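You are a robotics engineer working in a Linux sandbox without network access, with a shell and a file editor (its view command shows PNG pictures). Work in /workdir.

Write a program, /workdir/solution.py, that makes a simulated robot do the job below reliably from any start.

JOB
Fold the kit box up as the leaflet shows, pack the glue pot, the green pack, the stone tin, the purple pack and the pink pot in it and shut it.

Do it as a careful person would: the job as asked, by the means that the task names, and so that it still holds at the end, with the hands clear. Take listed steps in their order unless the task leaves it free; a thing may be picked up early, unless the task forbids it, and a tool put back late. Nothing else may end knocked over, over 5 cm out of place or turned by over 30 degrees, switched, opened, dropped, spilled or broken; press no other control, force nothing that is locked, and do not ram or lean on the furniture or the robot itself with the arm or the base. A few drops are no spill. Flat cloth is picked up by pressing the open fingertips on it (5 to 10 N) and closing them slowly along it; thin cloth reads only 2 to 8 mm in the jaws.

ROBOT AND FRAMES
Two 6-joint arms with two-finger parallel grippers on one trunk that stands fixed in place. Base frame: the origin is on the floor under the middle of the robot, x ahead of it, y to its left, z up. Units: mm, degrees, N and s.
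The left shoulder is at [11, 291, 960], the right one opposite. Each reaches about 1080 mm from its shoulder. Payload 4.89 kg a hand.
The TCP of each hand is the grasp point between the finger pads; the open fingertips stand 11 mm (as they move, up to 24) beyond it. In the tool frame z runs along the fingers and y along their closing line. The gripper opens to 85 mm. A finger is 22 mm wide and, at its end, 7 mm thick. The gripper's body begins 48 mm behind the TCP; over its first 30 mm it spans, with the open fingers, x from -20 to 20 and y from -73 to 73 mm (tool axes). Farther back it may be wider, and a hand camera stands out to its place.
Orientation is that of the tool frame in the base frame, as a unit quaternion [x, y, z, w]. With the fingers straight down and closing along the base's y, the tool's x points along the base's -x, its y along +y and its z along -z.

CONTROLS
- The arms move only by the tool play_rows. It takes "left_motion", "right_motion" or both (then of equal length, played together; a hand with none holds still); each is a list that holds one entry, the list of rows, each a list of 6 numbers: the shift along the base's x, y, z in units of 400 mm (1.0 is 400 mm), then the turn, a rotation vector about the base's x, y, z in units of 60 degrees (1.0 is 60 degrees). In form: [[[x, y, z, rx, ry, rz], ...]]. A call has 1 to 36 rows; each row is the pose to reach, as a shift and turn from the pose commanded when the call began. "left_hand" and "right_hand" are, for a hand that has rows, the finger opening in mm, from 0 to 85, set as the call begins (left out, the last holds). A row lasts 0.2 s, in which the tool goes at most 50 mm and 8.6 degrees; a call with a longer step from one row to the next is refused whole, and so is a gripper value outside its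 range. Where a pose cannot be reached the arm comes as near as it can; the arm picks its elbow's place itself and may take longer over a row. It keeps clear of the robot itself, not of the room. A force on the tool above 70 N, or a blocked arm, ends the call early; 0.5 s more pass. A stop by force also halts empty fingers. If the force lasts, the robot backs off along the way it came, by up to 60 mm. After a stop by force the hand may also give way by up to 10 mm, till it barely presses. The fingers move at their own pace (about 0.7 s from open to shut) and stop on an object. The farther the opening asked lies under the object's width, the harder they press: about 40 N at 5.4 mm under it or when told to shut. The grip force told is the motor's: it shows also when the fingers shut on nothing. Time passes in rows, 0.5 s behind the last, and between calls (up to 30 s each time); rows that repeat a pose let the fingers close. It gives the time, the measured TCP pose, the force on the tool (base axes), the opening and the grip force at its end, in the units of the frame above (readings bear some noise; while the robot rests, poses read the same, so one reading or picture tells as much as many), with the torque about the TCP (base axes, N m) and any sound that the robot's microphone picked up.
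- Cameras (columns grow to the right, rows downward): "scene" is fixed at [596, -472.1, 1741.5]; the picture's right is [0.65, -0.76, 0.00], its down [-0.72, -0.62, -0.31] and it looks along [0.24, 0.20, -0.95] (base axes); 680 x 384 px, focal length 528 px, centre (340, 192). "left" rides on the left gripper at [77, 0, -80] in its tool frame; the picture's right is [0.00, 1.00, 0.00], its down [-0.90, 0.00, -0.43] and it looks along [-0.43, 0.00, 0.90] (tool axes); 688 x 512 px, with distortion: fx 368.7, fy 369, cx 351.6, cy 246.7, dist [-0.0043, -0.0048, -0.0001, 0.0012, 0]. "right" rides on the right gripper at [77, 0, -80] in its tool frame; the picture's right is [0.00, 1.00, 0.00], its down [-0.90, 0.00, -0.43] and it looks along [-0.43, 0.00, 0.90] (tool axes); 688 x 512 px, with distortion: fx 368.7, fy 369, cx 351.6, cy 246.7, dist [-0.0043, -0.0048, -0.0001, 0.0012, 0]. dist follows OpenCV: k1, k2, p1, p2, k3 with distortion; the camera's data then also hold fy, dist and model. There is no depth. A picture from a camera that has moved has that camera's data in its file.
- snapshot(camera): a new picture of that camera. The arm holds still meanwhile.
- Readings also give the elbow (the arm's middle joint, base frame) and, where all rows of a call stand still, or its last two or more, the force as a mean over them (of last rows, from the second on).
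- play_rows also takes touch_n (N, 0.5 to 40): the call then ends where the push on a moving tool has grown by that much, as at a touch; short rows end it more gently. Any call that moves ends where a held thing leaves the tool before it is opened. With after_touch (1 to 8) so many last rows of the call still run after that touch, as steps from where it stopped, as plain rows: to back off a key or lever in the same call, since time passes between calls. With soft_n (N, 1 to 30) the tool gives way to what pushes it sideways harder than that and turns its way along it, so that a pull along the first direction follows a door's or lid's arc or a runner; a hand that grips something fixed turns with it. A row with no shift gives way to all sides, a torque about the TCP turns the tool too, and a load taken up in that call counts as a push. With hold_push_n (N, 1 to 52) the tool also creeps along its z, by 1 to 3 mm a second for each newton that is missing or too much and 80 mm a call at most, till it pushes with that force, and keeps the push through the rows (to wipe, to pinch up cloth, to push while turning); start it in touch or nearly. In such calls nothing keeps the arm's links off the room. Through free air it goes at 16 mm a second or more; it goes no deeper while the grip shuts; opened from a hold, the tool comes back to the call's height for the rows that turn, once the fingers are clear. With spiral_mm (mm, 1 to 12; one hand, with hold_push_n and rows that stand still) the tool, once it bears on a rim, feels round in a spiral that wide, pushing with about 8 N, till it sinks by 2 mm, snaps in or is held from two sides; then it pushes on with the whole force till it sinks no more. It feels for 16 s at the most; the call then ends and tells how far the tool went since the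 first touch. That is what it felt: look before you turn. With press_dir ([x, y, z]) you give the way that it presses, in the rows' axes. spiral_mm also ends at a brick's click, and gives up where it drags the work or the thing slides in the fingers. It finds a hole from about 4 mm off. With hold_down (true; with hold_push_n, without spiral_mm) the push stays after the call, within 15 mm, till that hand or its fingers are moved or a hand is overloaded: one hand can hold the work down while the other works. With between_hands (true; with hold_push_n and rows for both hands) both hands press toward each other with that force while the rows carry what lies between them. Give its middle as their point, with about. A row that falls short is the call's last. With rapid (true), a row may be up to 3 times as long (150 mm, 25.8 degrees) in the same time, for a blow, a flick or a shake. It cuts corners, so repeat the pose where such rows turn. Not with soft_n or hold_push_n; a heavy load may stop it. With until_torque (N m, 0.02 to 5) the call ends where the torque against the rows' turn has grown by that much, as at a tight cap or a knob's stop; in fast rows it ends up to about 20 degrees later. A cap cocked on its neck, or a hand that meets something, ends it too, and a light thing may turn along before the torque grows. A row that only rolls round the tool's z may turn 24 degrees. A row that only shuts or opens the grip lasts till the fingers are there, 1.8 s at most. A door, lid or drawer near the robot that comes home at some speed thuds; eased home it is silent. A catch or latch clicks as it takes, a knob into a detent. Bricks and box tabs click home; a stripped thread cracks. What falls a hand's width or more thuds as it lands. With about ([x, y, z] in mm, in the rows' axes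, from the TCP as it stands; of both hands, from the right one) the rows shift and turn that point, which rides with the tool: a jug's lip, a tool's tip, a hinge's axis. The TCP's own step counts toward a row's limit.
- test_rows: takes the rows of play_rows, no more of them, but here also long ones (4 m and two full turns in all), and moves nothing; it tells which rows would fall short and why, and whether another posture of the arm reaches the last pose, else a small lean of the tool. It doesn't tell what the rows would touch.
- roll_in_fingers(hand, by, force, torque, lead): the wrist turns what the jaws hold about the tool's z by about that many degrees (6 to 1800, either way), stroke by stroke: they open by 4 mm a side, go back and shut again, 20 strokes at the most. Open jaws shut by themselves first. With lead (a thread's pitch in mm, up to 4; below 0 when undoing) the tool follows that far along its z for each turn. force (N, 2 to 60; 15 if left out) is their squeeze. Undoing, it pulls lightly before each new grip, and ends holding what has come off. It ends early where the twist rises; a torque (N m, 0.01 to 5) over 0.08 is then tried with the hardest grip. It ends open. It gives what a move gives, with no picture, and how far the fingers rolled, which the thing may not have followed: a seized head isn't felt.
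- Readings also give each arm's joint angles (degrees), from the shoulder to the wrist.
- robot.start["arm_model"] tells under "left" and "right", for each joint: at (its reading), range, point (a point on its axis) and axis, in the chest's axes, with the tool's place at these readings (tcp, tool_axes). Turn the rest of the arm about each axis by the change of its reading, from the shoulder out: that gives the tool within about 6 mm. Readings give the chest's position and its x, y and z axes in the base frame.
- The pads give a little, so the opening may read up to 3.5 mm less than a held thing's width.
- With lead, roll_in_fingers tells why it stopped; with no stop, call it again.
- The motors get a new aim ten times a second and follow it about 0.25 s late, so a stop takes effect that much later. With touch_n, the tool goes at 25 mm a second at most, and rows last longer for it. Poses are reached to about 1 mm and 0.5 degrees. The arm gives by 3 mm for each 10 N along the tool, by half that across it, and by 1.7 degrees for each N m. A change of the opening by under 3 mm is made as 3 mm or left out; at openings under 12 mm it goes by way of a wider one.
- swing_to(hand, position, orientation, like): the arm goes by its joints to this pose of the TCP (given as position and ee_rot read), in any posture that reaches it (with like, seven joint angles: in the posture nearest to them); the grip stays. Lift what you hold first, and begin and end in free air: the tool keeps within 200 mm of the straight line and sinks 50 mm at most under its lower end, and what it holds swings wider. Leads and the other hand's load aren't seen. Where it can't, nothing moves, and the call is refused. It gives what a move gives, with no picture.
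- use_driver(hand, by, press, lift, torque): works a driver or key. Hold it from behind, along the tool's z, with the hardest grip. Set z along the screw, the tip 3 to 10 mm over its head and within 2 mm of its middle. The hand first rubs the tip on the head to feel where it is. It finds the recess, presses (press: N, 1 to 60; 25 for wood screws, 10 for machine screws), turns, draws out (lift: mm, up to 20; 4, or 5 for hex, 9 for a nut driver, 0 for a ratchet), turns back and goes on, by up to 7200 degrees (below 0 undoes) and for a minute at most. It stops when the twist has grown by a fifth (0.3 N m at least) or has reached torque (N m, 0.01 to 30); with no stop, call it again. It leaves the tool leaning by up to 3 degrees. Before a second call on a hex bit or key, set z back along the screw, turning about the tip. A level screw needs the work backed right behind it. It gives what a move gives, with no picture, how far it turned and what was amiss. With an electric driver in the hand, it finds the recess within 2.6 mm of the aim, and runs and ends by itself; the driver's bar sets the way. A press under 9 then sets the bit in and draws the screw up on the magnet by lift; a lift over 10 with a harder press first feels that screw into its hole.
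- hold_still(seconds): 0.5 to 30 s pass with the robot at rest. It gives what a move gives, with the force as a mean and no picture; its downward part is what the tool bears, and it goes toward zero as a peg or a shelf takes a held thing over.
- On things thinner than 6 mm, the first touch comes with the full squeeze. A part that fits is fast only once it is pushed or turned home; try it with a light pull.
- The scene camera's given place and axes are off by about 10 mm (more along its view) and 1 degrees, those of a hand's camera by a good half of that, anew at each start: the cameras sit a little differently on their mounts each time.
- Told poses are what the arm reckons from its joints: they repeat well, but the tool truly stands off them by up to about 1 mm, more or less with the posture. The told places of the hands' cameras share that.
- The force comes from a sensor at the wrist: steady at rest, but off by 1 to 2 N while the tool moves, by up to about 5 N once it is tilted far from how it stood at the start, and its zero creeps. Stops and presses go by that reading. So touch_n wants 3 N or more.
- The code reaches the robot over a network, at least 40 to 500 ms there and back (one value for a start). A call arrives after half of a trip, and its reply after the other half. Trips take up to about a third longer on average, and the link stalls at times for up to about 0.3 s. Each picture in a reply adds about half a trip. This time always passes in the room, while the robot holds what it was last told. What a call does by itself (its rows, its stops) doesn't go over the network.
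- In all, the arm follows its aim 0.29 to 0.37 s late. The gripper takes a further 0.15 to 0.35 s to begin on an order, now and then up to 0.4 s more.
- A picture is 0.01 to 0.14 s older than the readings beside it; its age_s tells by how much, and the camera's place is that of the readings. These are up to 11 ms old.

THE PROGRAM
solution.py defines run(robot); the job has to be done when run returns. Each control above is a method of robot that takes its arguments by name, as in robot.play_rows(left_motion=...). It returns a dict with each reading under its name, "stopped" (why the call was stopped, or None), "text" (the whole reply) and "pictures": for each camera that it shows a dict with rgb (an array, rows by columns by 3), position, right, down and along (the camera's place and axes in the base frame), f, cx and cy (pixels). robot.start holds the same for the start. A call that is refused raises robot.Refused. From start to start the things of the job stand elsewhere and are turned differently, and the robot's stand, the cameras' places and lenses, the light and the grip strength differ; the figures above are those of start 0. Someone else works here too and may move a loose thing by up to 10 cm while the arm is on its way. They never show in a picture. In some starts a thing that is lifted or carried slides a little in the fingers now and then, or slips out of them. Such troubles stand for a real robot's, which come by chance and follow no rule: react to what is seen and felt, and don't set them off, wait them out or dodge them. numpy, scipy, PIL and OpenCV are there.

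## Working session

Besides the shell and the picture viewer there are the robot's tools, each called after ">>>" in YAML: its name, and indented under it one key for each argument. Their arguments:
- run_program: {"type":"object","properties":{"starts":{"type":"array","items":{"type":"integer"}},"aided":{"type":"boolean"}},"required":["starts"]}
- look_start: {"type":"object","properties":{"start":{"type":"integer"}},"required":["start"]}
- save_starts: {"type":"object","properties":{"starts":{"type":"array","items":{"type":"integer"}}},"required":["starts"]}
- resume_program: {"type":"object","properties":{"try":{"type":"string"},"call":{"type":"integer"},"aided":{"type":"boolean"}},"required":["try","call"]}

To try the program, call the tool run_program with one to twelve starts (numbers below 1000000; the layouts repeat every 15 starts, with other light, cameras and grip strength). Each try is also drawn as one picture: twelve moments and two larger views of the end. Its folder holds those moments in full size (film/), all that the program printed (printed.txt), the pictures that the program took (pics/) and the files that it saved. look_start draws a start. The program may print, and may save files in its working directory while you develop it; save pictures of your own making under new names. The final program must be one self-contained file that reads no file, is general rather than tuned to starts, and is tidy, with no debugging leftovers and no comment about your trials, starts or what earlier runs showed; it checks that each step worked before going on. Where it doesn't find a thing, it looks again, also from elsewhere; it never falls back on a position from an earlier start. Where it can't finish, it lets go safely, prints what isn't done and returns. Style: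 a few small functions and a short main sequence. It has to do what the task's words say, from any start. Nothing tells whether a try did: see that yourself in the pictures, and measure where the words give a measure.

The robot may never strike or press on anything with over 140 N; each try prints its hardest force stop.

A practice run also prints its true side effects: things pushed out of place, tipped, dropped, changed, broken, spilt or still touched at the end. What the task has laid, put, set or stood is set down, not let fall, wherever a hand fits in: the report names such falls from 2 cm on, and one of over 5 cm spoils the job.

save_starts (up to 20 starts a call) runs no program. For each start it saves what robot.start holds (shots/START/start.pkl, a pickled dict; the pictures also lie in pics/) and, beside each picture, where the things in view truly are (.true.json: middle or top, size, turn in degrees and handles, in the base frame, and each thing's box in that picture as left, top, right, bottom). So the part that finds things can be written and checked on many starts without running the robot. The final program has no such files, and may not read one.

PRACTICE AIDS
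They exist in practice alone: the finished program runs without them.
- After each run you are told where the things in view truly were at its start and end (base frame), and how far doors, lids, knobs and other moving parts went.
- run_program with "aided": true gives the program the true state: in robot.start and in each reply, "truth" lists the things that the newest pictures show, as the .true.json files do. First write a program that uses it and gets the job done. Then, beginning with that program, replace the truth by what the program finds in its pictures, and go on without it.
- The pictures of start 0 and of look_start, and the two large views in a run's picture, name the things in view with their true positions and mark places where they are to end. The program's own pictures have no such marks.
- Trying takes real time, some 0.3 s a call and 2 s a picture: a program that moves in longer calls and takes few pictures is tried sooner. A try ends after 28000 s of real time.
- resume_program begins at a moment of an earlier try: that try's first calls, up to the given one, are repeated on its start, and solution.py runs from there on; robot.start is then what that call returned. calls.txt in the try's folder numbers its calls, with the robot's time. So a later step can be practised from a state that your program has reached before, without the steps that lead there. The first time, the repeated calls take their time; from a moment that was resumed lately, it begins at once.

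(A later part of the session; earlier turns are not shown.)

>>> run_program:
  starts: [7]
  aided: true

```text
start 7: the program ran to its end; ended at 13 s after 14 calls; force stops 0; side effects: none; picture: runs/002_start7/film.png
truly, at the start (base frame, mm): kit box middle [762.0, -203.0, 741.0], turned 178.0 degrees; glue pot middle [957.0, -94.0, 756.0], turned -161.0 degrees; kit box inside top [762.0, -204.0, 742.0], turned 178.0 degrees; green pack middle [986.0, -201.0, 750.0], turned -113.0 degrees; stone tin middle [951.0, -314.0, 750.0], turned 17.0 degrees; purple pack middle [934.0, -426.0, 751.0], turned 91.0 degrees; pink pot middle [998.0, -401.0, 753.0], turned -7.0 degrees; kit box right back ear middle [646.0, -306.0, 741.0], turned to 0.0 degrees (shut 90.0, open 0.0); kit box right lid wing middle [652.0, -412.0, 741.0], turned to 0.0 degrees (shut 90.0, open 0.0); kit box right side middle [649.0, -199.0, 741.0], turned to -0.0 degrees (shut 90.0, open 0.0); kit box right front ear middle [653.0, -92.0, 741.0], turned to -0.0 degrees (shut 90.0, open 0.0); brown tray middle [730.0, 153.0, 751.0], turned -90.0 degrees; kit box inner wall middle [767.0, -38.0, 741.0], turned to -0.0 degrees (shut 90.0, open 0.0); kit box wall top middle [766.0, -67.0, 741.0], turned to -0.0 degrees (shut 90.0, open 0.0); kit box lid middle [755.0, -412.0, 741.0], turned to 0.0 degrees (shut 90.0, open 0.0); kit box back wall middle [758.0, -310.0, 741.0], turned to -0.0 degrees (shut 90.0, open 0.0)
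truly, at the end (base frame, mm): kit box middle [762.0, -203.0, 741.0], turned 178.0 degrees; glue pot middle [957.0, -94.0, 756.0], turned -161.0 degrees; kit box inside top [762.0, -204.0, 742.0], turned 178.0 degrees; green pack middle [986.0, -201.0, 750.0], turned -113.0 degrees; stone tin middle [951.0, -314.0, 750.0], turned 17.0 degrees; purple pack middle [934.0, -426.0, 751.0], turned 91.0 degrees; pink pot middle [998.0, -401.0, 753.0], turned -7.0 degrees; kit box right side middle [649.0, -199.0, 741.0], turned to -0.0 degrees (shut 90.0, open 0.0); kit box right front ear middle [653.0, -92.0, 741.0], turned to -0.0 degrees (shut 90.0, open 0.0); kit box right back ear middle [646.0, -306.0, 741.0], turned to 0.0 degrees (shut 90.0, open 0.0); kit box front wall middle [765.0, -96.0, 741.0], turned to -0.0 degrees (shut 90.0, open 0.0); kit box wall top middle [766.0, -67.0, 741.0], turned to -0.0 degrees (shut 90.0, open 0.0); kit box inner wall middle [767.0, -38.0, 741.0], turned to -0.0 degrees (shut 90.0, open 0.0); kit box right lid wing middle [652.0, -412.0, 741.0], turned to 0.0 degrees (shut 90.0, open 0.0); kit box back wall middle [758.0, -310.0, 741.0], turned to -0.0 degrees (shut 90.0, open 0.0); kit box left side middle [874.0, -206.0, 741.0], turned to -0.0 degrees (shut 90.0, open 0.0)
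truly, parts that move: kit box right back ear turns from 90 (shut) to 0 (open) degrees: 0 at the start, 0 to 0 on the way, 0 at the end; kit box right lid wing turns from 90 (shut) to 0 (open) degrees: 0 at the start, 0 to 0 on the way, 0 at the end; kit box right side turns from 90 (shut) to 0 (open) degrees: -0 at the start, -0 to -0 on the way, -0 at the end; kit box right front ear turns from 90 (shut) to 0 (open) degrees: -0 at the start, -0 to -0 on the way, -0 at the end; kit box inner wall turns from 90 (shut) to 0 (open) degrees: -0 at the start, -0 to -0 on the way, -0 at the end; kit box wall top turns from 90 (shut) to 0 (open) degrees: -0 at the start, -0 to -0 on the way, -0 at the end; kit box lid turns from 90 (shut) to 0 (open) degrees: 0 at the start, 0 to 0 on the way, 0 at the end; kit box back wall turns from 90 (shut) to 0 (open) degrees: -0 at the start, -0 to -0 on the way, -0 at the end
-161.0, "tilt": 0, "foot_top_z": [740.0, 773.0]}, {"name": "kit box inside", "top": [762.0, -204.0, 742.0], "size": [146.0, 126.0], "yaw": 178.0}, {"name": "green pack", "centre": [986.0, -201.0, 750.0], "size": [48.0, 34.0, 20.0], "yaw": -113.0, "tilt": 0, "foot_top_z": [740.0, 760.0]}, {"name": "stone tin", "centre": [951.0, -314.0, 750.0], "size": [42.0, 42.0, 20.0], "yaw": 17.0, "tilt": 0, "foot_top_z": [740.0, 760.0]}, {"name": "purple pack", "centre": [934.0, -426.0, 751.0], "size": [44.0, 32.0, 22.0], "yaw": 91.0, "tilt": 0, "foot_top_z": [740.0, 762.0]}, {"name": "pink pot", "centre": [998.0, -401.0, 753.0], "size": [34.0, 34.0, 26.0], "yaw": -7.0, "tilt": 0, "foot_top_z": [740.0, 766.0]}, {"name": "kit box right side", "centre": [649.0, -199.0, 741.0], "moves": "turns", "axis": [0.03, 1.0, 0.0], "pivot": [676.0, -200.0, 741.0], "now": -0.0, "shut_open":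 [90.0, 0.0]}, {"name": "kit box right front ear", "centre": [653.0, -92.0, 741.0], "handles": [[658.0, -70.0, 741.0]], "moves": "turns", "axis": [1.0, -0.03, 0.0], "pivot": [651.0, -122.0, 741.0], "now": -0.0, "shut_open": [90.0, 0.0]}, {"name": "kit box right back ear", "centre": [646.0, -306.0, 741.0], "handles": [[650.0, -328.0, 741.0]], "moves": "turns", "axis": [-1.0, 0.03, 0.0], "pivot": [646.0, -277.0, 741.0], "now": 0.0, "shut_open": [90.0, 0.0]}, {"name": "kit box front wall", "centre": [765.0, -96.0, 741.0], "moves": "turns", "axis": [1.0, -0.03, 0.0], "pivot": [764.0, -122.0, 741.0], "now": -0.0, "shut_open": [90.0, 0.0]}, {"name": "kit box wall top", "centre": [766.0, -67.0, 741.0], "moves": "turns", "axis": [1.0, -0.03, 0.0], "pivot": [766.0, -70.0, 741.0], "now": -0.0, "shut_open": [90.0, 0.0]}, {"name": "kit box inner wall", "centre": [767.0, -38.0, 741.0], "handles": [[768.0, -20.0, 741.0]], "moves": "turns", "axis": [1.0, -0.03, 0.0], "pivot": [766.0, -64.0, 741.0], "now": -0.0, "shut_open": [90.0, 0.0]}, {"name": "kit box right lid wing", "centre": [652.0, -412.0, 741.0], "handles": [[635.0, -424.0, 741.0]], "moves": "turns", "axis": [0.03, 1.0, 0.0], "pivot": [673.0, -410.0, 741.0], "now": 0.0, "shut_open": [90.0, 0.0]}, {"name": "kit box back wall", "centre": [758.0, -310.0, 741.0], "moves": "turns", "axis": [-1.0, 0.03, 0.0], "pivot": [759.0, -283.0, 741.0], "now": -0.0, "shut_open": [90.0, 0.0]}, {"name": "kit box left side", "centre": [874.0, -206.0, 741.0], "moves": "turns", "axis": [-0.03, -1.0, 0.0], "pivot": [848.0, -206.0, 741.0], "now": -0.0, "shut_open": [90.0, 0.0]}]
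```

```bash
cd /workdir; ls -R runs/002_start7; cut -c1-600 runs/002_start7/printed.txt | head -70; cat runs/002_start7/calls.txt | cut -c1-200
```

```text
runs/002_start7:
calls.txt
film
film.png
pics
printed.txt
solution.py

runs/002_start7/film:
00_0s.png
01_0s.png
02_5s.png
03_5s.png
04_5s.png
05_5s.png
06_10s.png
07_10s.png
08_10s.png
09_10s.png
10_13s.png
11_13s.png

runs/002_start7/pics:
000_left.json
000_left.png
000_right.json
000_right.png
000_scene.json
000_scene.png
002_left.json
002_left.png
004_left.json
004_left.png
006_left.json
006_left.png
009_left.json
009_left.png
011_left.json
011_left.png
014_left.json
014_left.png
016_left.json
016_left.png
/workdir/runs/002_start7 ['.link', 'solution.py', 'printed.txt', 'pics'] True 3.13.15 (main, Aug  5 2026, 12:25:43) [GCC 15.3.0]
['Refused', 'start']
left [ 800. -250. 1080.] [740.1, -175.5, 1076.4] None []
time: 2.6
left_position: [740.1, -175.5, 1076.4]
left_ee_rot: [-0.001, 0.991, -0.002, 0.133]
left_force: [0.0, 0.5, -0.6]
left_ft_torque: [-0.06, -0.02, 0.0]
left_finger_gap: 85.1
left_finger_force: 0.1
left_joint angles: [35.0, 65.1, 0.0, 2.6, 80.4, 98.5, 34.2]
left_elbow: [372.0, 192.9, 1139.0]
left hand out of reach, approached as far as the arm can: row 8 (row 8: joint 3 at its end (1 is at the shoulder); short by 18.0 mm and 1.0 degrees)
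right_position: [422.5, -368.6, 978.8]
right_ee_rot: [0.001, 1.0, 0.001, 0.0]
right_force: [0.6, -0.1, -0.3]
right_ft_torque: [0.01, 0.1, 0.01]
right_finger_gap: 85.1
right_finger_force: 0.0
right_joint angles: [-13.5, -16.9, 0.0, 128.7, 111.9, 89.9, -13.4]
right_elbow: [-58.1, -383.9, 1367.0]
left joints allow a turn about the tool's z of: [200.0, -140.0]
chest position: [-0.0, -0.0, 960.0]
chest axes: [[1.0, 0.0, -0.0001], [0.0, 1.0, 0.0001], [0.0001, -0.0001, 1.0]]
dict_keys(['stopped', 'text', 'time', 'left_position', 'left_ee_rot', 'left_force', 'left_ft_torque', 'left_finger_gap', 'left_finger_force', 'left_joint angles', 'left_elbow', 'left hand out of reach, approached as far as the arm can', 'right_position', 'right_ee_rot', 'right_force', 'right_ft_torque', 'right_finger_gap', 'right_finger_force', 'right_joint angles', 'right_elbow', "left joints allow a turn about the tool's z of", 'chest position', 'chest axes', 'truth', 'pictures'])
[{"name": "kit box", "centre": [762.0, -203.0, 741.0], "size": [172.0, 161.0, 2.0], "yaw": 178.0, "tilt": 0, "foot_top_z": [740.0, 742.0]}, {"name": "glue pot", "centre": [957.0, -94.0, 756.0], "size": [34.0, 34.0, 33.0], "yaw": -161.0, "tilt": 0, "foot_top_z": [740.0, 773.0]}, {"name": "kit box inside", "top": [762.0, -204.0, 742.0], "size": [146.0, 126.0], "yaw": 178.0}, {"name": "green pack", "centre": [986.0, -201.0, 750.0], "size": [48.0, 34.0, 20.0], "yaw": -113.0, "tilt": 0, "foot_top_z": [740.0, 760.0]}, {"name": "stone tin", "centre": [951.0, -314.0, 750.0], "size": [42.0, 42.0, 20.0]
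taken
dict_keys(['stopped', 'text', 'taken', 'truth', 'pictures'])
left [ 950. -300.  950.] [747.0, -176.5, 1068.5] None []
left [1000. -230.  930.] [796.6, -106.8, 1049.0] None []
left [1000. -370.  930.] [796.2, -135.2, 1048.6] None []
left [ 780. -280. 1000.] [575.8, -45.0, 1119.4] None []
left [ 790. -130.  860.] [585.4, 105.4, 978.3] None []
left [ 790. -400.  860.] [585.2, -147.9, 978.2] None []
[{"name": "kit box", "centre": [762.0, -203.0, 741.0], "size": [172.0, 161.0, 2.0], "yaw": 178.0, "tilt": 0, "foot_top_z": [740.0, 742.0]}, {"name": "glue pot", "centre": [957.0, -94.0, 756.0], "size": [34.0, 34.0, 33.0], "yaw": -161.0, "tilt": 0, "foot_top_z": [740.0, 773.0]}, {"name": "kit box inside", "top": [762.0, -204.0, 742.0], "size": [146.0, 126.0], "yaw": 178.0}, {"name": "green pack", "centre": [986.0, -201.0, 750.0], "size": [48.0, 34.0, 20.0], "yaw": -113.0, "tilt": 0, "foot_top_z": [740.0, 760.0]}, {"name": "stone tin", "centre": [951.0, -314.0, 750.0], "size": [42.0, 42.0, 20.0]
1 2.6 s play_rows
2 2.7 s snapshot
3 3.6 s play_rows
4 3.7 s snapshot
5 5.0 s play_rows
6 5.0 s snapshot
7 6.2 s play_rows
8 6.3 s snapshot
9 8.4 s play_rows
10 8.4 s snapshot
11 10.3 s play_rows
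12 10.4 s snapshot
13 12.7 s play_rows
14 12.8 s snapshot
```

View /workdir/runs/002_start7/film.png

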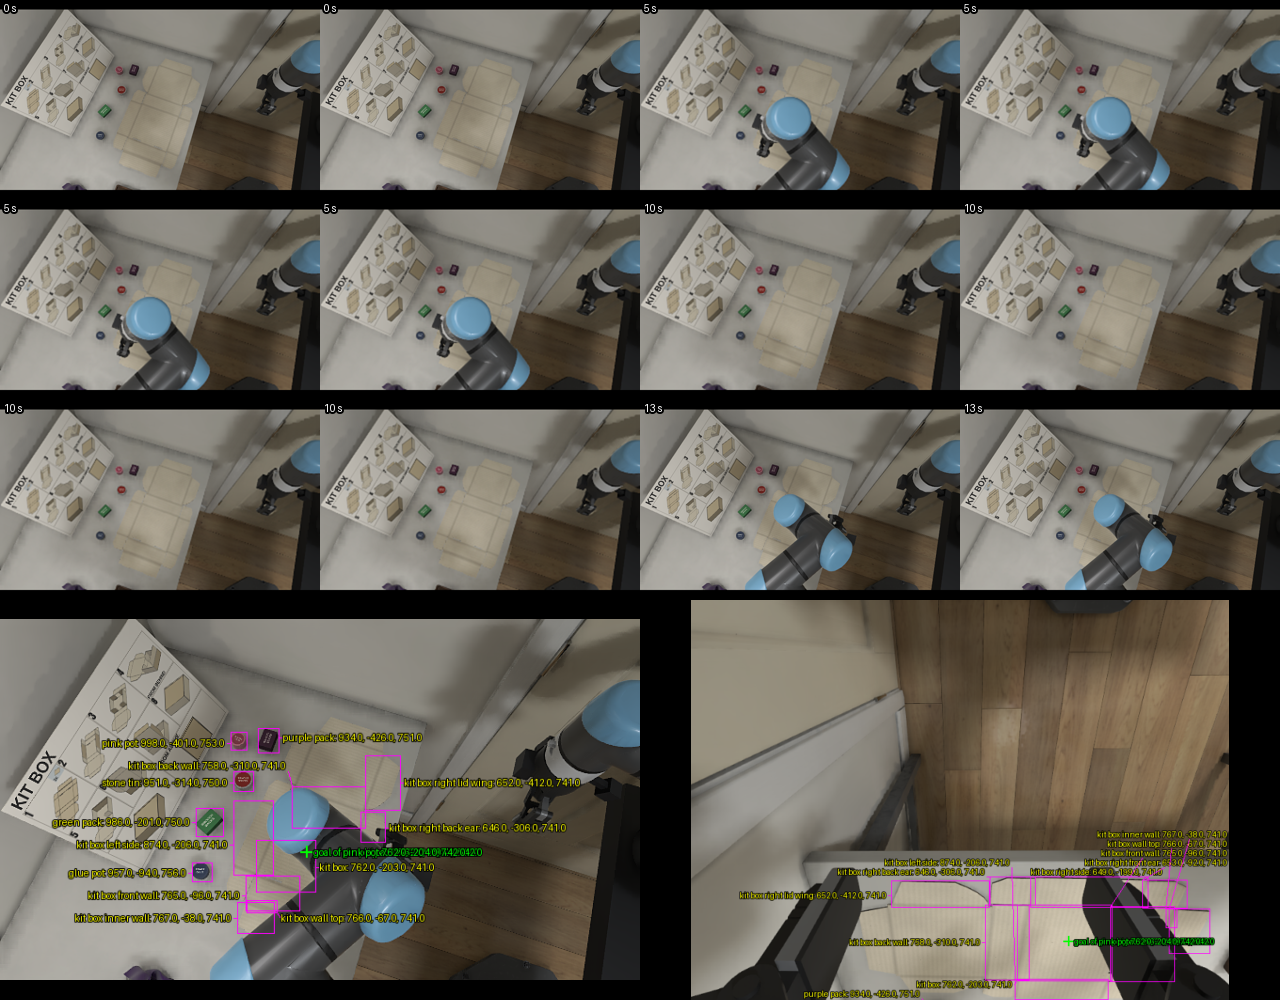

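```bash
cd /workdir; cat > dev/kin.py <<'E'
import numpy as np, pickle
from scipy.spatial.transform import Rotation as Rot
DOWN = Rot.from_quat([0,1,0,0])
def rz(a): return Rot.from_euler('z',a,degrees=True)
def ry(a): return Rot.from_euler('y',a,degrees=True)
def rx(a): return Rot.from_euler('x',a,degrees=True)
IDX=[0,1,3,4,5,6]
def rod(a,t):
    K=np.array([[0,-a[2],a[1]],[a[2],0,-a[0]],[-a[1],a[0],0]])
    return np.eye(3)+np.sin(t)*K+(1-np.cos(t))*K@K
class Kin:
    def __init__(s,start,h):
        m=start['arm_model'][h]; c=np.array(start['chest position'])
        s.q0=np.array(m['at'])[IDX]; s.ax=np.array(m['axis'])[IDX]; s.ax/=np.linalg.norm(s.ax,axis=1)[:,None]
        s.pt=np.array(m['point'])[IDX]+c; s.tcp=np.array(m['tcp'])+c; s.R0=np.array(m['tool_axes']).T
        s.rng=np.array(m['range'])[IDX]
    def fk(s,q):
        R=np.eye(3); t=np.zeros(3); ax=[]; pt=[]
        for i in range(6):
            ax.append(R@s.ax[i]); pt.append(R@s.pt[i]+t)
            Ri=rod(s.ax[i],np.radians(q[i]-s.q0[i]))
            t=t+R@(s.pt[i]-Ri@s.pt[i]); R=R@Ri
        return R@s.tcp+t, R@s.R0, np.array(ax), np.array(pt)
    def ik(s,p,Rm,q=None,it=60):
        q=np.array(s.q0 if q is None else q,float)
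        for _ in range(it):
            P,R,ax,pt=s.fk(q)
            e=np.r_[np.array(p)-P, 300*Rot.from_matrix(Rm@R.T).as_rotvec()]
            if np.linalg.norm(e)<0.1: break
            J=np.vstack([np.cross(ax,P-pt).T,300*ax.T])
            dq=np.degrees(np.linalg.solve(J.T@J+100*np.eye(6),J.T@e))
            dq*=min(1,15/np.abs(dq).max())
            q=np.clip(q+dq,s.rng[:,0],s.rng[:,1])
        return q,np.linalg.norm(e)
def load(i=7):
    st=pickle.load(open(f'/workdir/shots/{i}/start.pkl','rb'))
    return {h:Kin(st,h) for h in ('left','right')}
E
cat > dev/lib.py <<'E'
import numpy as np, os, sys, pickle, json, cv2
from scipy.spatial.transform import Rotation as Rot, Slerp
from kin import *
H=('left','right')
class A:
    def __init__(s, robot):
        s.r=robot; s.last=robot.start; s.p={}; s.R={}; s.n=0
        for h in H: s.sync(h)
        s.truth={}; s.upd(robot.start)
    def upd(s,r):
        for t in r.get('truth') or []: s.truth[t['name']]=t
        s.now={t['name']:t for t in r.get('truth') or []}
    def sync(s,h):
        s.p[h]=np.array(s.last[h+'_position'],float); s.R[h]=Rot.from_quat(s.last[h+'_ee_rot'])
    def play(s,paths,gaps={},quiet=False,**kw):
        n=max(len(v) for v in paths.values())
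        paths={h:list(v)+[v[-1]]*(n-len(v)) for h,v in paths.items()}
        for k in range(0,n,36):
            a={}
            for h,v in paths.items():
                a[h+'_motion']=[[[float(x) for x in np.r_[(np.array(p)-s.p[h])/400,(R*s.R[h].inv()).as_rotvec(degrees=True)/60]] for p,R in v[k:k+36]]]
                if gaps.get(h) is not None and k==0: a[h+'_hand']=float(gaps[h])
            r=s.last=s.r.play_rows(**a,**kw); s.upd(r)
            odd=[f'{k}: {v}' for k,v in r.items() if not any(k.endswith(e) for e in ('position','ee_rot','force','torque','gap','angles','elbow','axes','text','time','truth','pictures','stopped',' of'))]
            for h,v in paths.items():
                p,R=v[min(k+36,n)-1]; s.p[h]=np.array(p,float); s.R[h]=R
                if r['stopped'] or any('reach' in o for o in odd) or 'hold_push_n' in kw or 'soft_n' in kw: s.sync(h)
                if not quiet: print(f"{r['time']:6.1f}",h[0],np.round(p,1),r[h+'_position'],'F',r[h+'_force'],'g',r[h+'_finger_gap'],r[h+'_finger_force'],r['stopped'] or '',odd or '')
            if r['stopped']: break
        return r
    def line(s,p0,R0,p1,R1,step=40,turn=8,n=1):
        p0=np.array(p0,float); d=np.array(p1,float)-p0; rv=(R1*R0.inv()).as_rotvec()
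        n=int(max(n,np.ceil(np.linalg.norm(d)/step),np.ceil(np.degrees(np.linalg.norm(rv))/turn)))
        return [(p0+d*i/n,Rot.from_rotvec(rv*i/n)*R0) for i in range(1,n+1)]
    def via(s,h,pts,step=40,turn=8):
        out=[]; p0,R0=s.p[h],s.R[h]
        for p,R in pts:
            R=R0 if R is None else R
            out+=s.line(p0,R0,p,R,step,turn); p0,R0=out[-1]
        return out
    def go(s,h,p,R=None,gap=None,step=40,turn=8,**kw):
        return s.play({h:s.via(h,[(p,R)],step,turn)},{h:gap},**kw)
    def grip(s,h,gap,n=3):
        return s.play({h:[(s.p[h],s.R[h])]*n},{h:gap})
    def snap(s,c):
        r=s.r.snapshot(camera=c); s.upd(r); return r['pictures'][c]
    def angles(s,tag=''):
        b=s.now.get('kit box')
        print('   ',tag,{k[8:]:t['now'] for k,t in s.now.items() if 'now' in t}, b and (b['centre'],b['yaw'],b['tilt']))
E
cat > solution.py <<'E'
import sys; sys.path.insert(0,'/workdir/dev')
from lib import *
def run(robot):
    a=A(robot)
    for p,R in [([900,-280,960],ry(-25)*DOWN),([1010,-230,930],ry(-35)*DOWN),([1010,-360,930],ry(-35)*DOWN),([1000,-300,850],ry(-25)*DOWN),
      ([760,-280,960],ry(0)*DOWN),([760,-130,850],ry(0)*DOWN),([760,-400,850],ry(0)*DOWN),([720,-130,830],ry(20)*DOWN),([720,-280,830],ry(20)*DOWN),([720,-430,830],ry(20)*DOWN)]:
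        a.go('right',p,R); a.snap('right'); a.snap('scene')
    print(json.dumps(list(a.truth.values())))
E
```

```text
(no output)
```

>>> run_program:
  starts: [7]
  aided: true

```text
start 7: the program ran to its end; ended at 22 s after 30 calls; force stops 0; side effects: none; picture: runs/003_start7/film.png
truly, at the start (base frame, mm): kit box middle [762.0, -203.0, 741.0], turned 178.0 degrees; glue pot middle [957.0, -94.0, 756.0], turned -161.0 degrees; kit box inside top [762.0, -204.0, 742.0], turned 178.0 degrees; green pack middle [986.0, -201.0, 750.0], turned -113.0 degrees; stone tin middle [951.0, -314.0, 750.0], turned 17.0 degrees; purple pack middle [934.0, -426.0, 751.0], turned 91.0 degrees; pink pot middle [998.0, -401.0, 753.0], turned -7.0 degrees; kit box right back ear middle [646.0, -306.0, 741.0], turned to 0.0 degrees (shut 90.0, open 0.0); kit box right lid wing middle [652.0, -412.0, 741.0], turned to 0.0 degrees (shut 90.0, open 0.0); kit box right side middle [649.0, -199.0, 741.0], turned to -0.0 degrees (shut 90.0, open 0.0); kit box right front ear middle [653.0, -92.0, 741.0], turned to -0.0 degrees (shut 90.0, open 0.0); brown tray middle [730.0, 153.0, 751.0], turned -90.0 degrees; kit box inner wall middle [767.0, -38.0, 741.0], turned to -0.0 degrees (shut 90.0, open 0.0); kit box wall top middle [766.0, -67.0, 741.0], turned to -0.0 degrees (shut 90.0, open 0.0); kit box lid middle [755.0, -412.0, 741.0], turned to 0.0 degrees (shut 90.0, open 0.0); kit box back wall middle [758.0, -310.0, 741.0], turned to -0.0 degrees (shut 90.0, open 0.0)
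truly, at the end (base frame, mm): kit box middle [762.0, -203.0, 741.0], turned 178.0 degrees; glue pot middle [957.0, -94.0, 756.0], turned -161.0 degrees; kit box inside top [762.0, -204.0, 742.0], turned 178.0 degrees; green pack middle [986.0, -201.0, 750.0], turned -113.0 degrees; stone tin middle [951.0, -314.0, 750.0], turned 17.0 degrees; purple pack middle [934.0, -426.0, 751.0], turned 91.0 degrees; pink pot middle [998.0, -401.0, 753.0], turned -7.0 degrees; kit box lid middle [755.0, -412.0, 741.0], turned to 0.0 degrees (shut 90.0, open 0.0); kit box right lid wing middle [652.0, -412.0, 741.0], turned to 0.0 degrees (shut 90.0, open 0.0); kit box lid flap middle [752.0, -510.0, 741.0], turned to 0.0 degrees (shut 90.0, open 0.0); kit box back wall middle [758.0, -310.0, 741.0], turned to -0.0 degrees (shut 90.0, open 0.0); kit box left lid wing middle [858.0, -419.0, 741.0], turned to 0.0 degrees (shut 90.0, open 0.0); kit box right back ear middle [646.0, -306.0, 741.0], turned to 0.0 degrees (shut 90.0, open 0.0); kit box left back ear middle [871.0, -313.0, 741.0], turned to 0.0 degrees (shut 90.0, open 0.0); kit box right side middle [649.0, -199.0, 741.0], turned to -0.0 degrees (shut 90.0, open 0.0); kit box left side middle [874.0, -206.0, 741.0], turned to -0.0 degrees (shut 90.0, open 0.0)
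truly, parts that move: kit box right back ear turns from 90 (shut) to 0 (open) degrees: 0 at the start, 0 to 0 on the way, 0 at the end; kit box right lid wing turns from 90 (shut) to 0 (open) degrees: 0 at the start, 0 to 0 on the way, 0 at the end; kit box right side turns from 90 (shut) to 0 (open) degrees: -0 at the start, -0 to -0 on the way, -0 at the end; kit box right front ear turns from 90 (shut) to 0 (open) degrees: -0 at the start, -0 to -0 on the way, -0 at the end; kit box inner wall turns from 90 (shut) to 0 (open) degrees: -0 at the start, -0 to -0 on the way, -0 at the end; kit box wall top turns from 90 (shut) to 0 (open) degrees: -0 at the start, -0 to -0 on the way, -0 at the end; kit box lid turns from 90 (shut) to 0 (open) degrees: 0 at the start, 0 to 0 on the way, 0 at the end; kit box back wall turns from 90 (shut) to 0 (open) degrees: -0 at the start, -0 to -0 on the way, -0 at the end
box right front ear", "centre": [653.0, -92.0, 741.0], "handles": [[658.0, -70.0, 741.0]], "moves": "turns", "axis": [1.0, -0.03, 0.0], "pivot": [651.0, -122.0, 741.0], "now": -0.0, "shut_open": [90.0, 0.0]}, {"name": "brown tray", "centre": [730.0, 153.0, 751.0], "size": [184.0, 184.0, 22.0], "yaw": -90.0, "tilt": 0, "foot_top_z": [740.0, 762.0]}, {"name": "kit box inner wall", "centre": [767.0, -38.0, 741.0], "handles": [[768.0, -20.0, 741.0]], "moves": "turns", "axis": [1.0, -0.03, 0.0], "pivot": [766.0, -64.0, 741.0], "now": -0.0, "shut_open": [90.0, 0.0]}, {"name": "kit box wall top", "centre": [766.0, -67.0, 741.0], "moves": "turns", "axis": [1.0, -0.03, 0.0], "pivot": [766.0, -70.0, 741.0], "now": -0.0, "shut_open": [90.0, 0.0]}, {"name": "kit box lid", "centre": [755.0, -412.0, 741.0], "moves": "turns", "axis": [-1.0, 0.03, 0.0], "pivot": [757.0, -336.0,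 741.0], "now": 0.0, "shut_open": [90.0, 0.0]}, {"name": "kit box back wall", "centre": [758.0, -310.0, 741.0], "moves": "turns", "axis": [-1.0, 0.03, 0.0], "pivot": [759.0, -283.0, 741.0], "now": -0.0, "shut_open": [90.0, 0.0]}, {"name": "kit box left back ear", "centre": [871.0, -313.0, 741.0], "handles": [[859.0, -334.0, 741.0]], "moves": "turns", "axis": [-1.0, 0.03, 0.0], "pivot": [872.0, -284.0, 741.0], "now": 0.0, "shut_open": [90.0, 0.0]}, {"name": "kit box left side", "centre": [874.0, -206.0, 741.0], "moves": "turns", "axis": [-0.03, -1.0, 0.0], "pivot": [848.0, -206.0, 741.0], "now": -0.0, "shut_open": [90.0, 0.0]}, {"name": "kit box left lid wing", "centre": [858.0, -419.0, 741.0], "handles": [[874.0, -432.0, 741.0]], "moves": "turns", "axis": [-0.03, -1.0, 0.0], "pivot": [837.0, -415.0, 741.0], "now": 0.0, "shut_open": [90.0, 0.0]}, {"name": "kit box left front ear", "centre": [877.0, -99.0, 741.0], "handles": [[868.0, -76.0, 741.0]], "moves": "turns", "axis": [1.0, -0.03, 0.0], "pivot": [877.0, -129.0, 741.0], "now": -0.0, "shut_open": [90.0, 0.0]}, {"name": "box leaflet", "centre": [1161.0, -267.0, 873.0], "size": [420.0, 193.0, 265.0], "yaw": -94.0, "tilt": 0, "foot_top_z": [740.0, 1005.0]}, {"name": "kit box front wall", "centre": [765.0, -96.0, 741.0], "moves": "turns", "axis": [1.0, -0.03, 0.0], "pivot": [764.0, -122.0, 741.0], "now": -0.0, "shut_open": [90.0, 0.0]}, {"name": "kit box lid flap", "centre": [752.0, -510.0, 741.0], "handles": [[751.0, -525.0, 741.0]], "moves": "turns", "axis": [-1.0, 0.03, 0.0], "pivot": [753.0, -488.0, 741.0], "now": 0.0, "shut_open": [90.0, 0.0]}]
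```

```bash
cd /workdir; ls runs/003_start7/pics | grep png; head -10 runs/003_start7/printed.txt | cut -c1-300; python3 -c "
import cv2, numpy as np, glob
f=sorted(glob.glob('runs/003_start7/pics/*_right.png'))[1:]
ims=[cv2.resize(cv2.imread(x)[::-1,::-1],None,fx=1.45,fy=1.45,interpolation=cv2.INTER_CUBIC) for x in f]
cv2.imwrite('/tmp/a.png', np.vstack([np.hstack(ims[0:2]),np.hstack(ims[2:4])]))
cv2.imwrite('/tmp/b.png', np.vstack([np.hstack(ims[4:6]),np.hstack(ims[6:8])]))
"
```

```text
000_left.png
000_right.png
000_scene.png
002_right.png
003_scene.png
005_right.png
006_scene.png
008_right.png
009_scene.png
011_right.png
012_scene.png
014_right.png
015_scene.png
017_right.png
018_scene.png
020_right.png
021_scene.png
023_right.png
024_scene.png
026_right.png
027_scene.png
029_right.png
030_scene.png
   3.3 r [ 900. -280.  960.] [899.8, -279.6, 959.7] F [-0.8, -1.2, -0.3] g 85.1 0.1  
   4.9 r [1010. -230.  930.] [1009.9, -230.0, 930.7] F [-2.4, -1.7, 0.5] g 85.1 0.1  
   6.6 r [1010. -360.  930.] [1009.6, -360.4, 929.9] F [-1.5, -2.0, -1.2] g 85.1 0.1  
   8.0 r [1000. -300.  850.] [999.5, -299.8, 850.5] F [-1.4, -1.7, -0.6] g 85.1 0.1  
  10.4 r [ 760. -280.  960.] [759.2, -279.9, 960.4] F [0.4, -0.3, 0.5] g 85.1 0.1  
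  12.3 r [ 760. -130.  850.] [760.1, -129.9, 850.1] F [0.7, -0.4, 0.9] g 85.1 0.1  
  14.5 r [ 760. -400.  850.] [759.4, -400.4, 850.6] F [-0.1, -1.0, 0.2] g 85.1 0.2  
  17.6 r [ 720. -130.  830.] [720.0, -131.1, 830.0] F [0.7, -0.1, 0.0] g 85.1 0.1  
  20.1 r [ 720. -280.  830.] [720.2, -279.4, 830.0] F [0.9, 0.3, 0.1] g 85.1 0.1  
  21.8 r [ 720. -430.  830.] [720.4, -429.9, 830.3] F [0.9, 0.6, 0.2] g 85.1 0.1  
```

View /tmp/a.png

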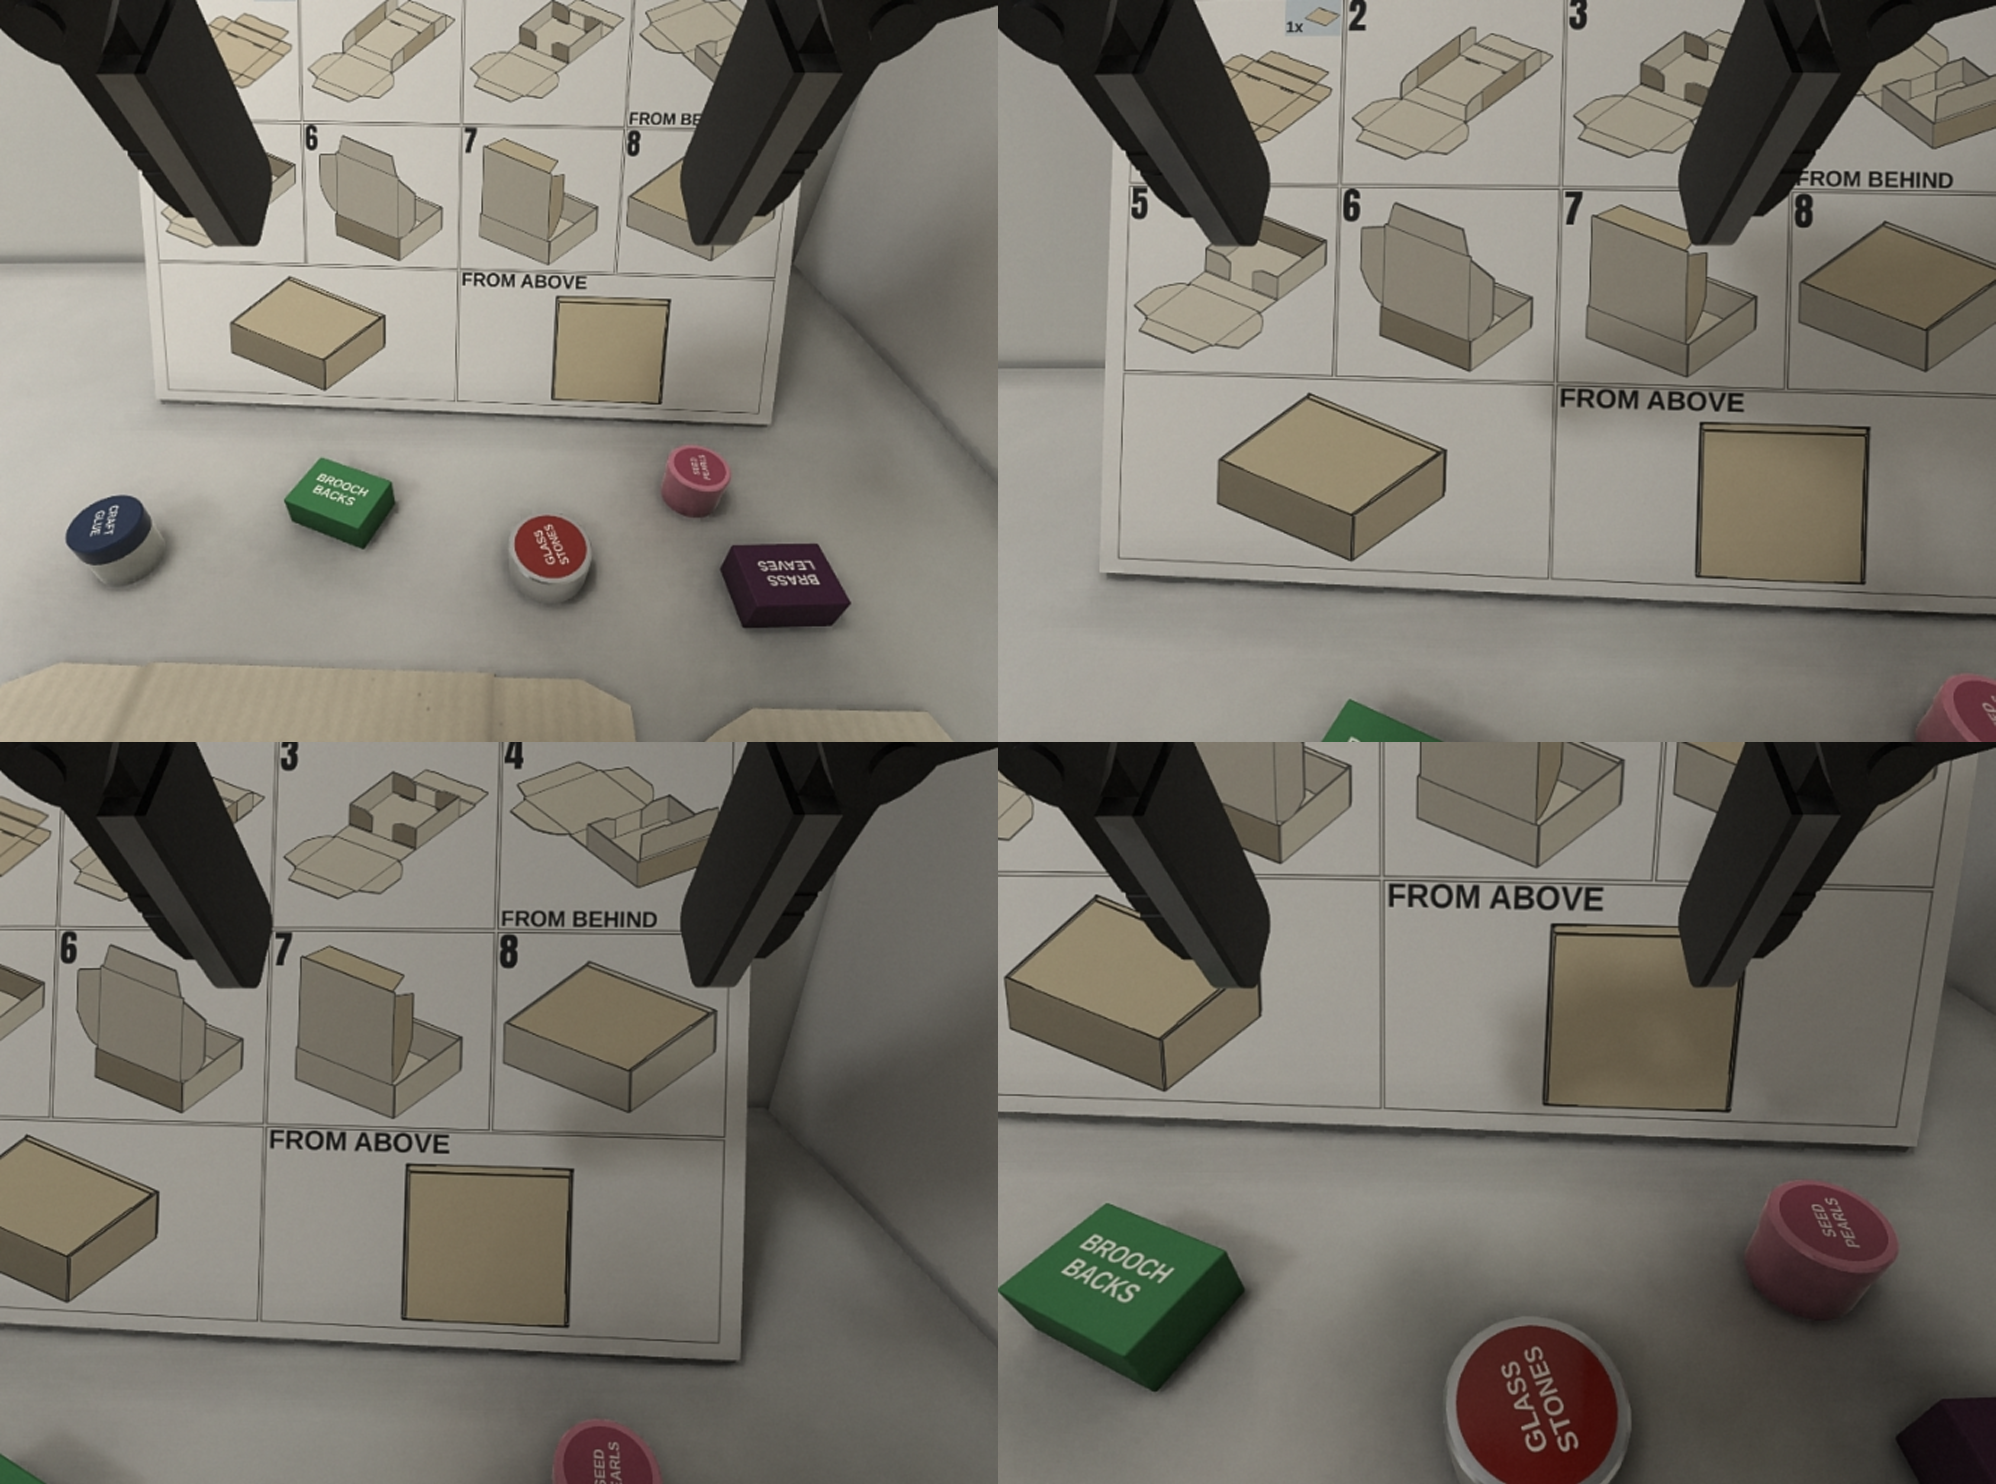

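View /tmp/b.png

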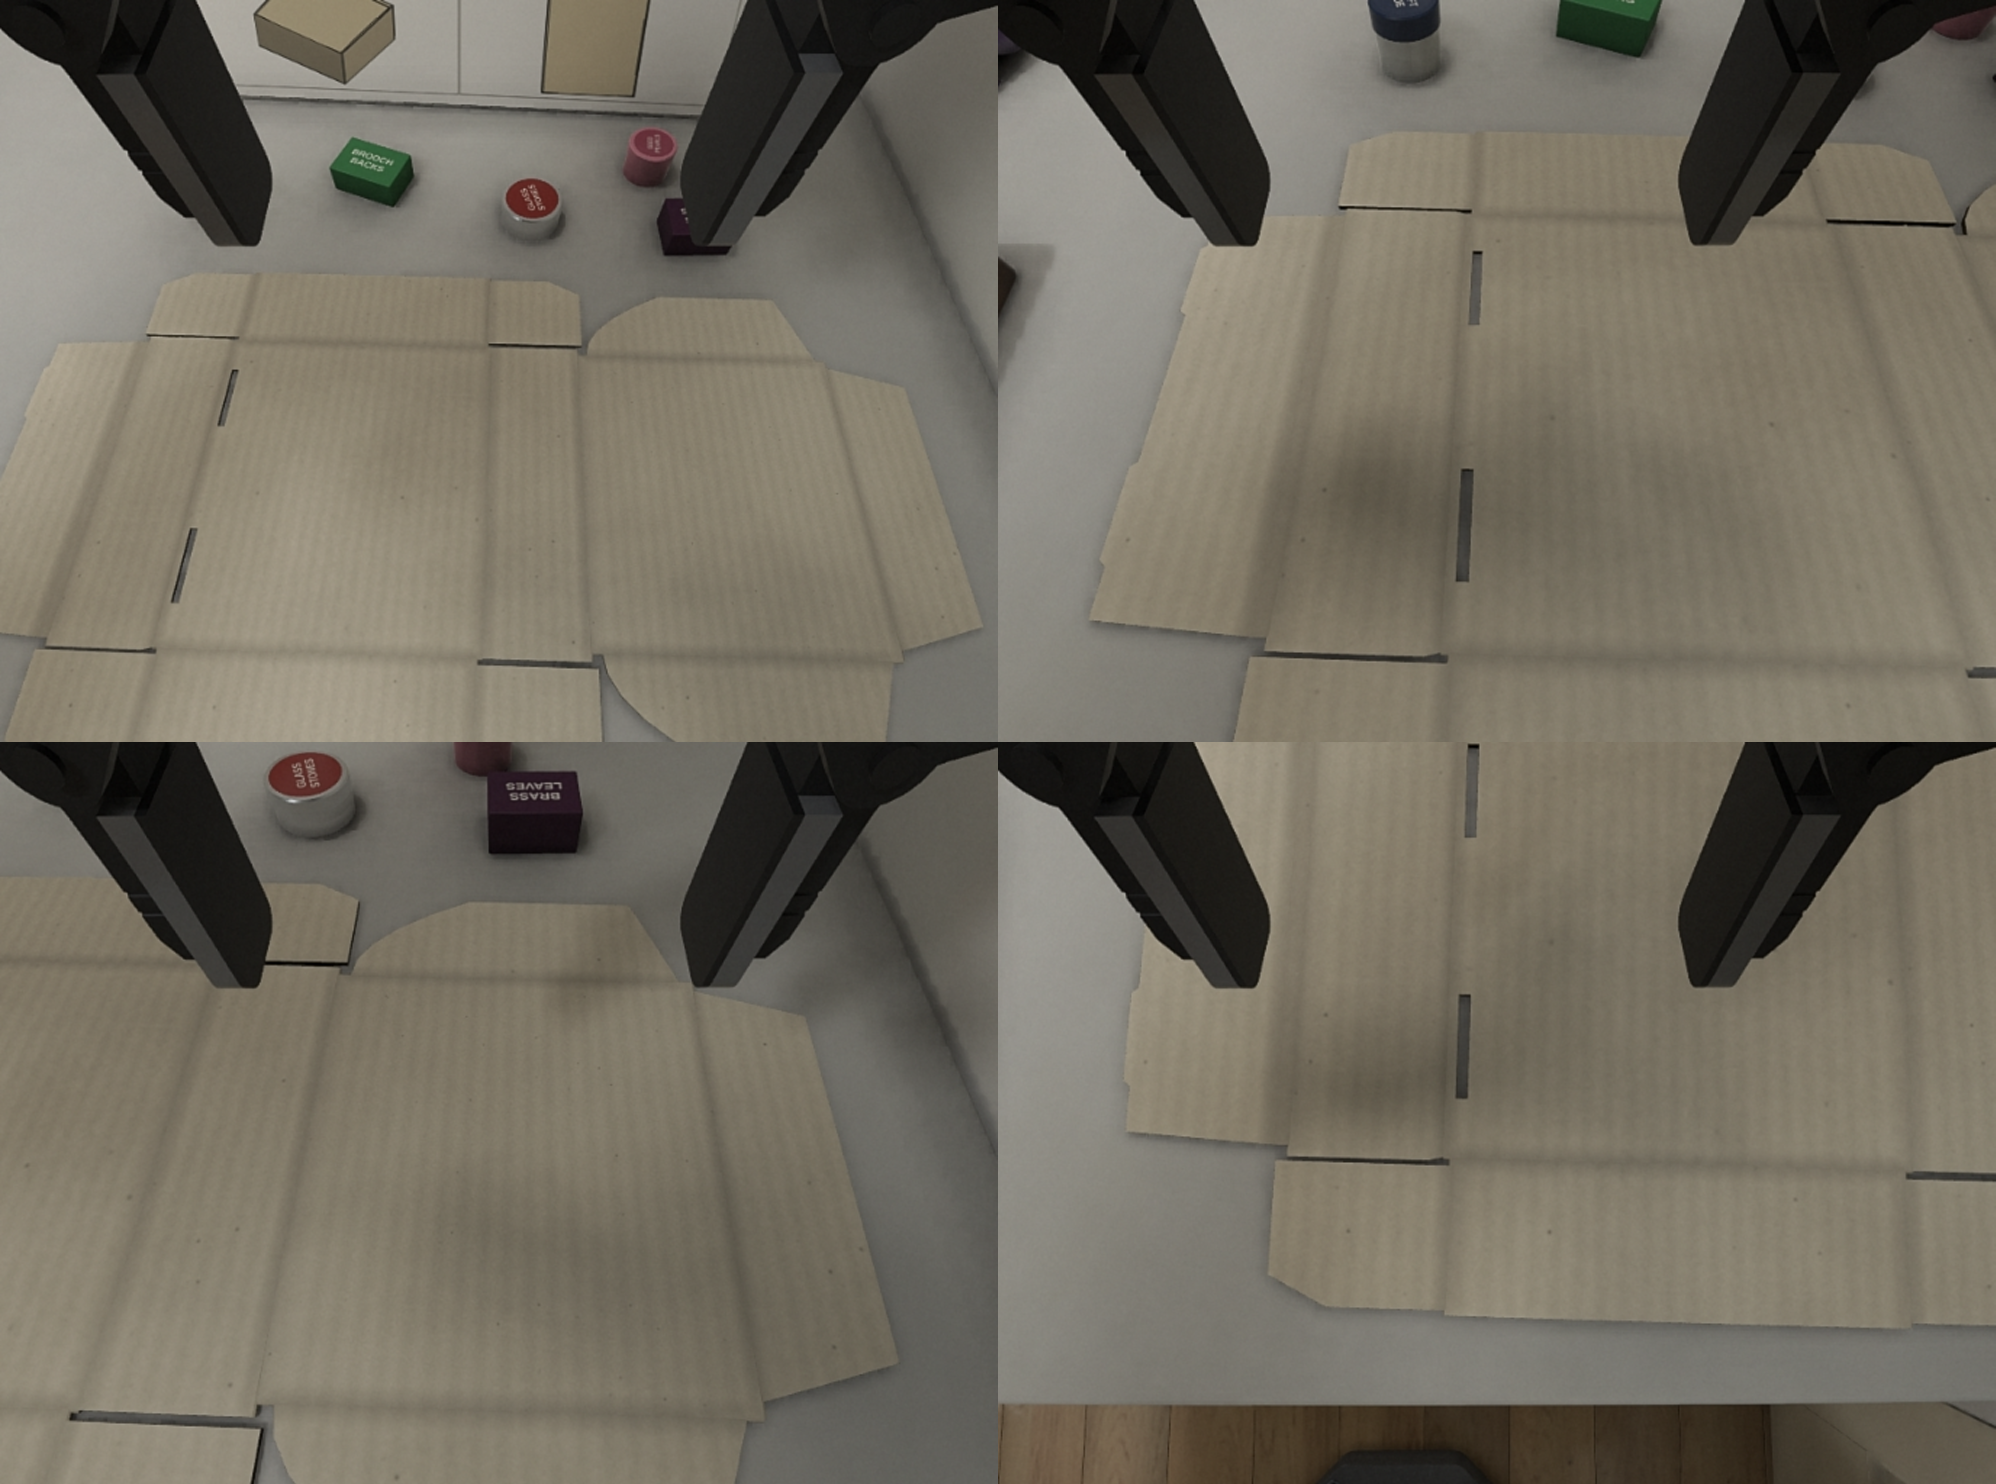

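```bash
cd /workdir; cat > dev/viz.py <<'E'
import numpy as np, cv2, json, glob
def loadpic(f):
    c=json.load(open(f.replace('.png','.json'))); c['rgb']=cv2.imread(f)[:,:,::-1].copy()
    for k in ('position','right','down','along'): c[k]=np.array(c[k],float)
    return c
def project(c,P):
    d=np.asarray(P,float)-np.asarray(c['position'])
    z=d@np.asarray(c['along']); x=d@np.asarray(c['right'])/z; y=d@np.asarray(c['down'])/z
    if 'dist' in c:
        k1,k2,p1,p2,k3=c['dist']; r=np.minimum(x*x+y*y,3); g=1+r*(k1+r*(k2+r*k3))
        x,y=x*g+2*p1*x*y+p2*(r+2*x*x), y*g+p1*(r+2*y*y)+2*p2*x*y
    uv=np.stack([c['cx']+c['f']*x,c['cy']+c.get('fy',c['f'])*y],-1)
    uv[z<=0]=-1e4
    return uv
def ortho(c,org,yaw,xr,yr,z,s=2):
    # image: columns = -Y, rows = -X
    X,Y=np.meshgrid(np.arange(xr[1],xr[0],-1/s),np.arange(yr[1],yr[0],-1/s),indexing='ij')
    a=np.radians(yaw)
    P=np.stack([org[0]+X*np.cos(a)-Y*np.sin(a),org[1]+X*np.sin(a)+Y*np.cos(a),np.full_like(X,z)],-1)
    uv=project(c,P).astype(np.float32)
    return cv2.remap(c['rgb'],uv[...,0],uv[...,1],cv2.INTER_CUBIC)
E
python3 - <<'E'
import sys; sys.path.insert(0,'dev')
from viz import *
out=[]
for n in ('014','023'):
    c=loadpic(f'runs/003_start7/pics/{n}_right.png')
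    s=3
    o=ortho(c,(762,-203),-2,(-180,160),(-350,220),742,s)[:,:,::-1].copy()
    for X in range(-180,161,20):
        cv2.line(o,(0,(160-X)*s),(15,(160-X)*s),(0,255,255)); cv2.putText(o,str(X),(16,(160-X)*s+4),0,.4,(0,255,255))
    for Y in range(-340,221,20):
        cv2.line(o,((220-Y)*s,0),((220-Y)*s,15),(0,255,255)); cv2.putText(o,str(Y),((220-Y)*s-12,26),0,.4,(0,255,255))
    out.append(o)
cv2.imwrite('/tmp/a.png',out[0]); cv2.imwrite('/tmp/b.png',out[1])
c=loadpic('runs/003_start7/pics/000_scene.png')
o=ortho(c,(0,0),0,(500,1400),(-800,400),740,1)[:,:,::-1].copy()
for X in range(500,1400,50): cv2.putText(o,str(X),(0,(1400-X)+4),0,.4,(0,255,255))
for Y in range(-800,400,50): cv2.putText(o,str(Y),((400-Y)-12,26),0,.4,(0,255,255))
cv2.imwrite('/tmp/c.png',o)
E
```

```text
(no output)
```

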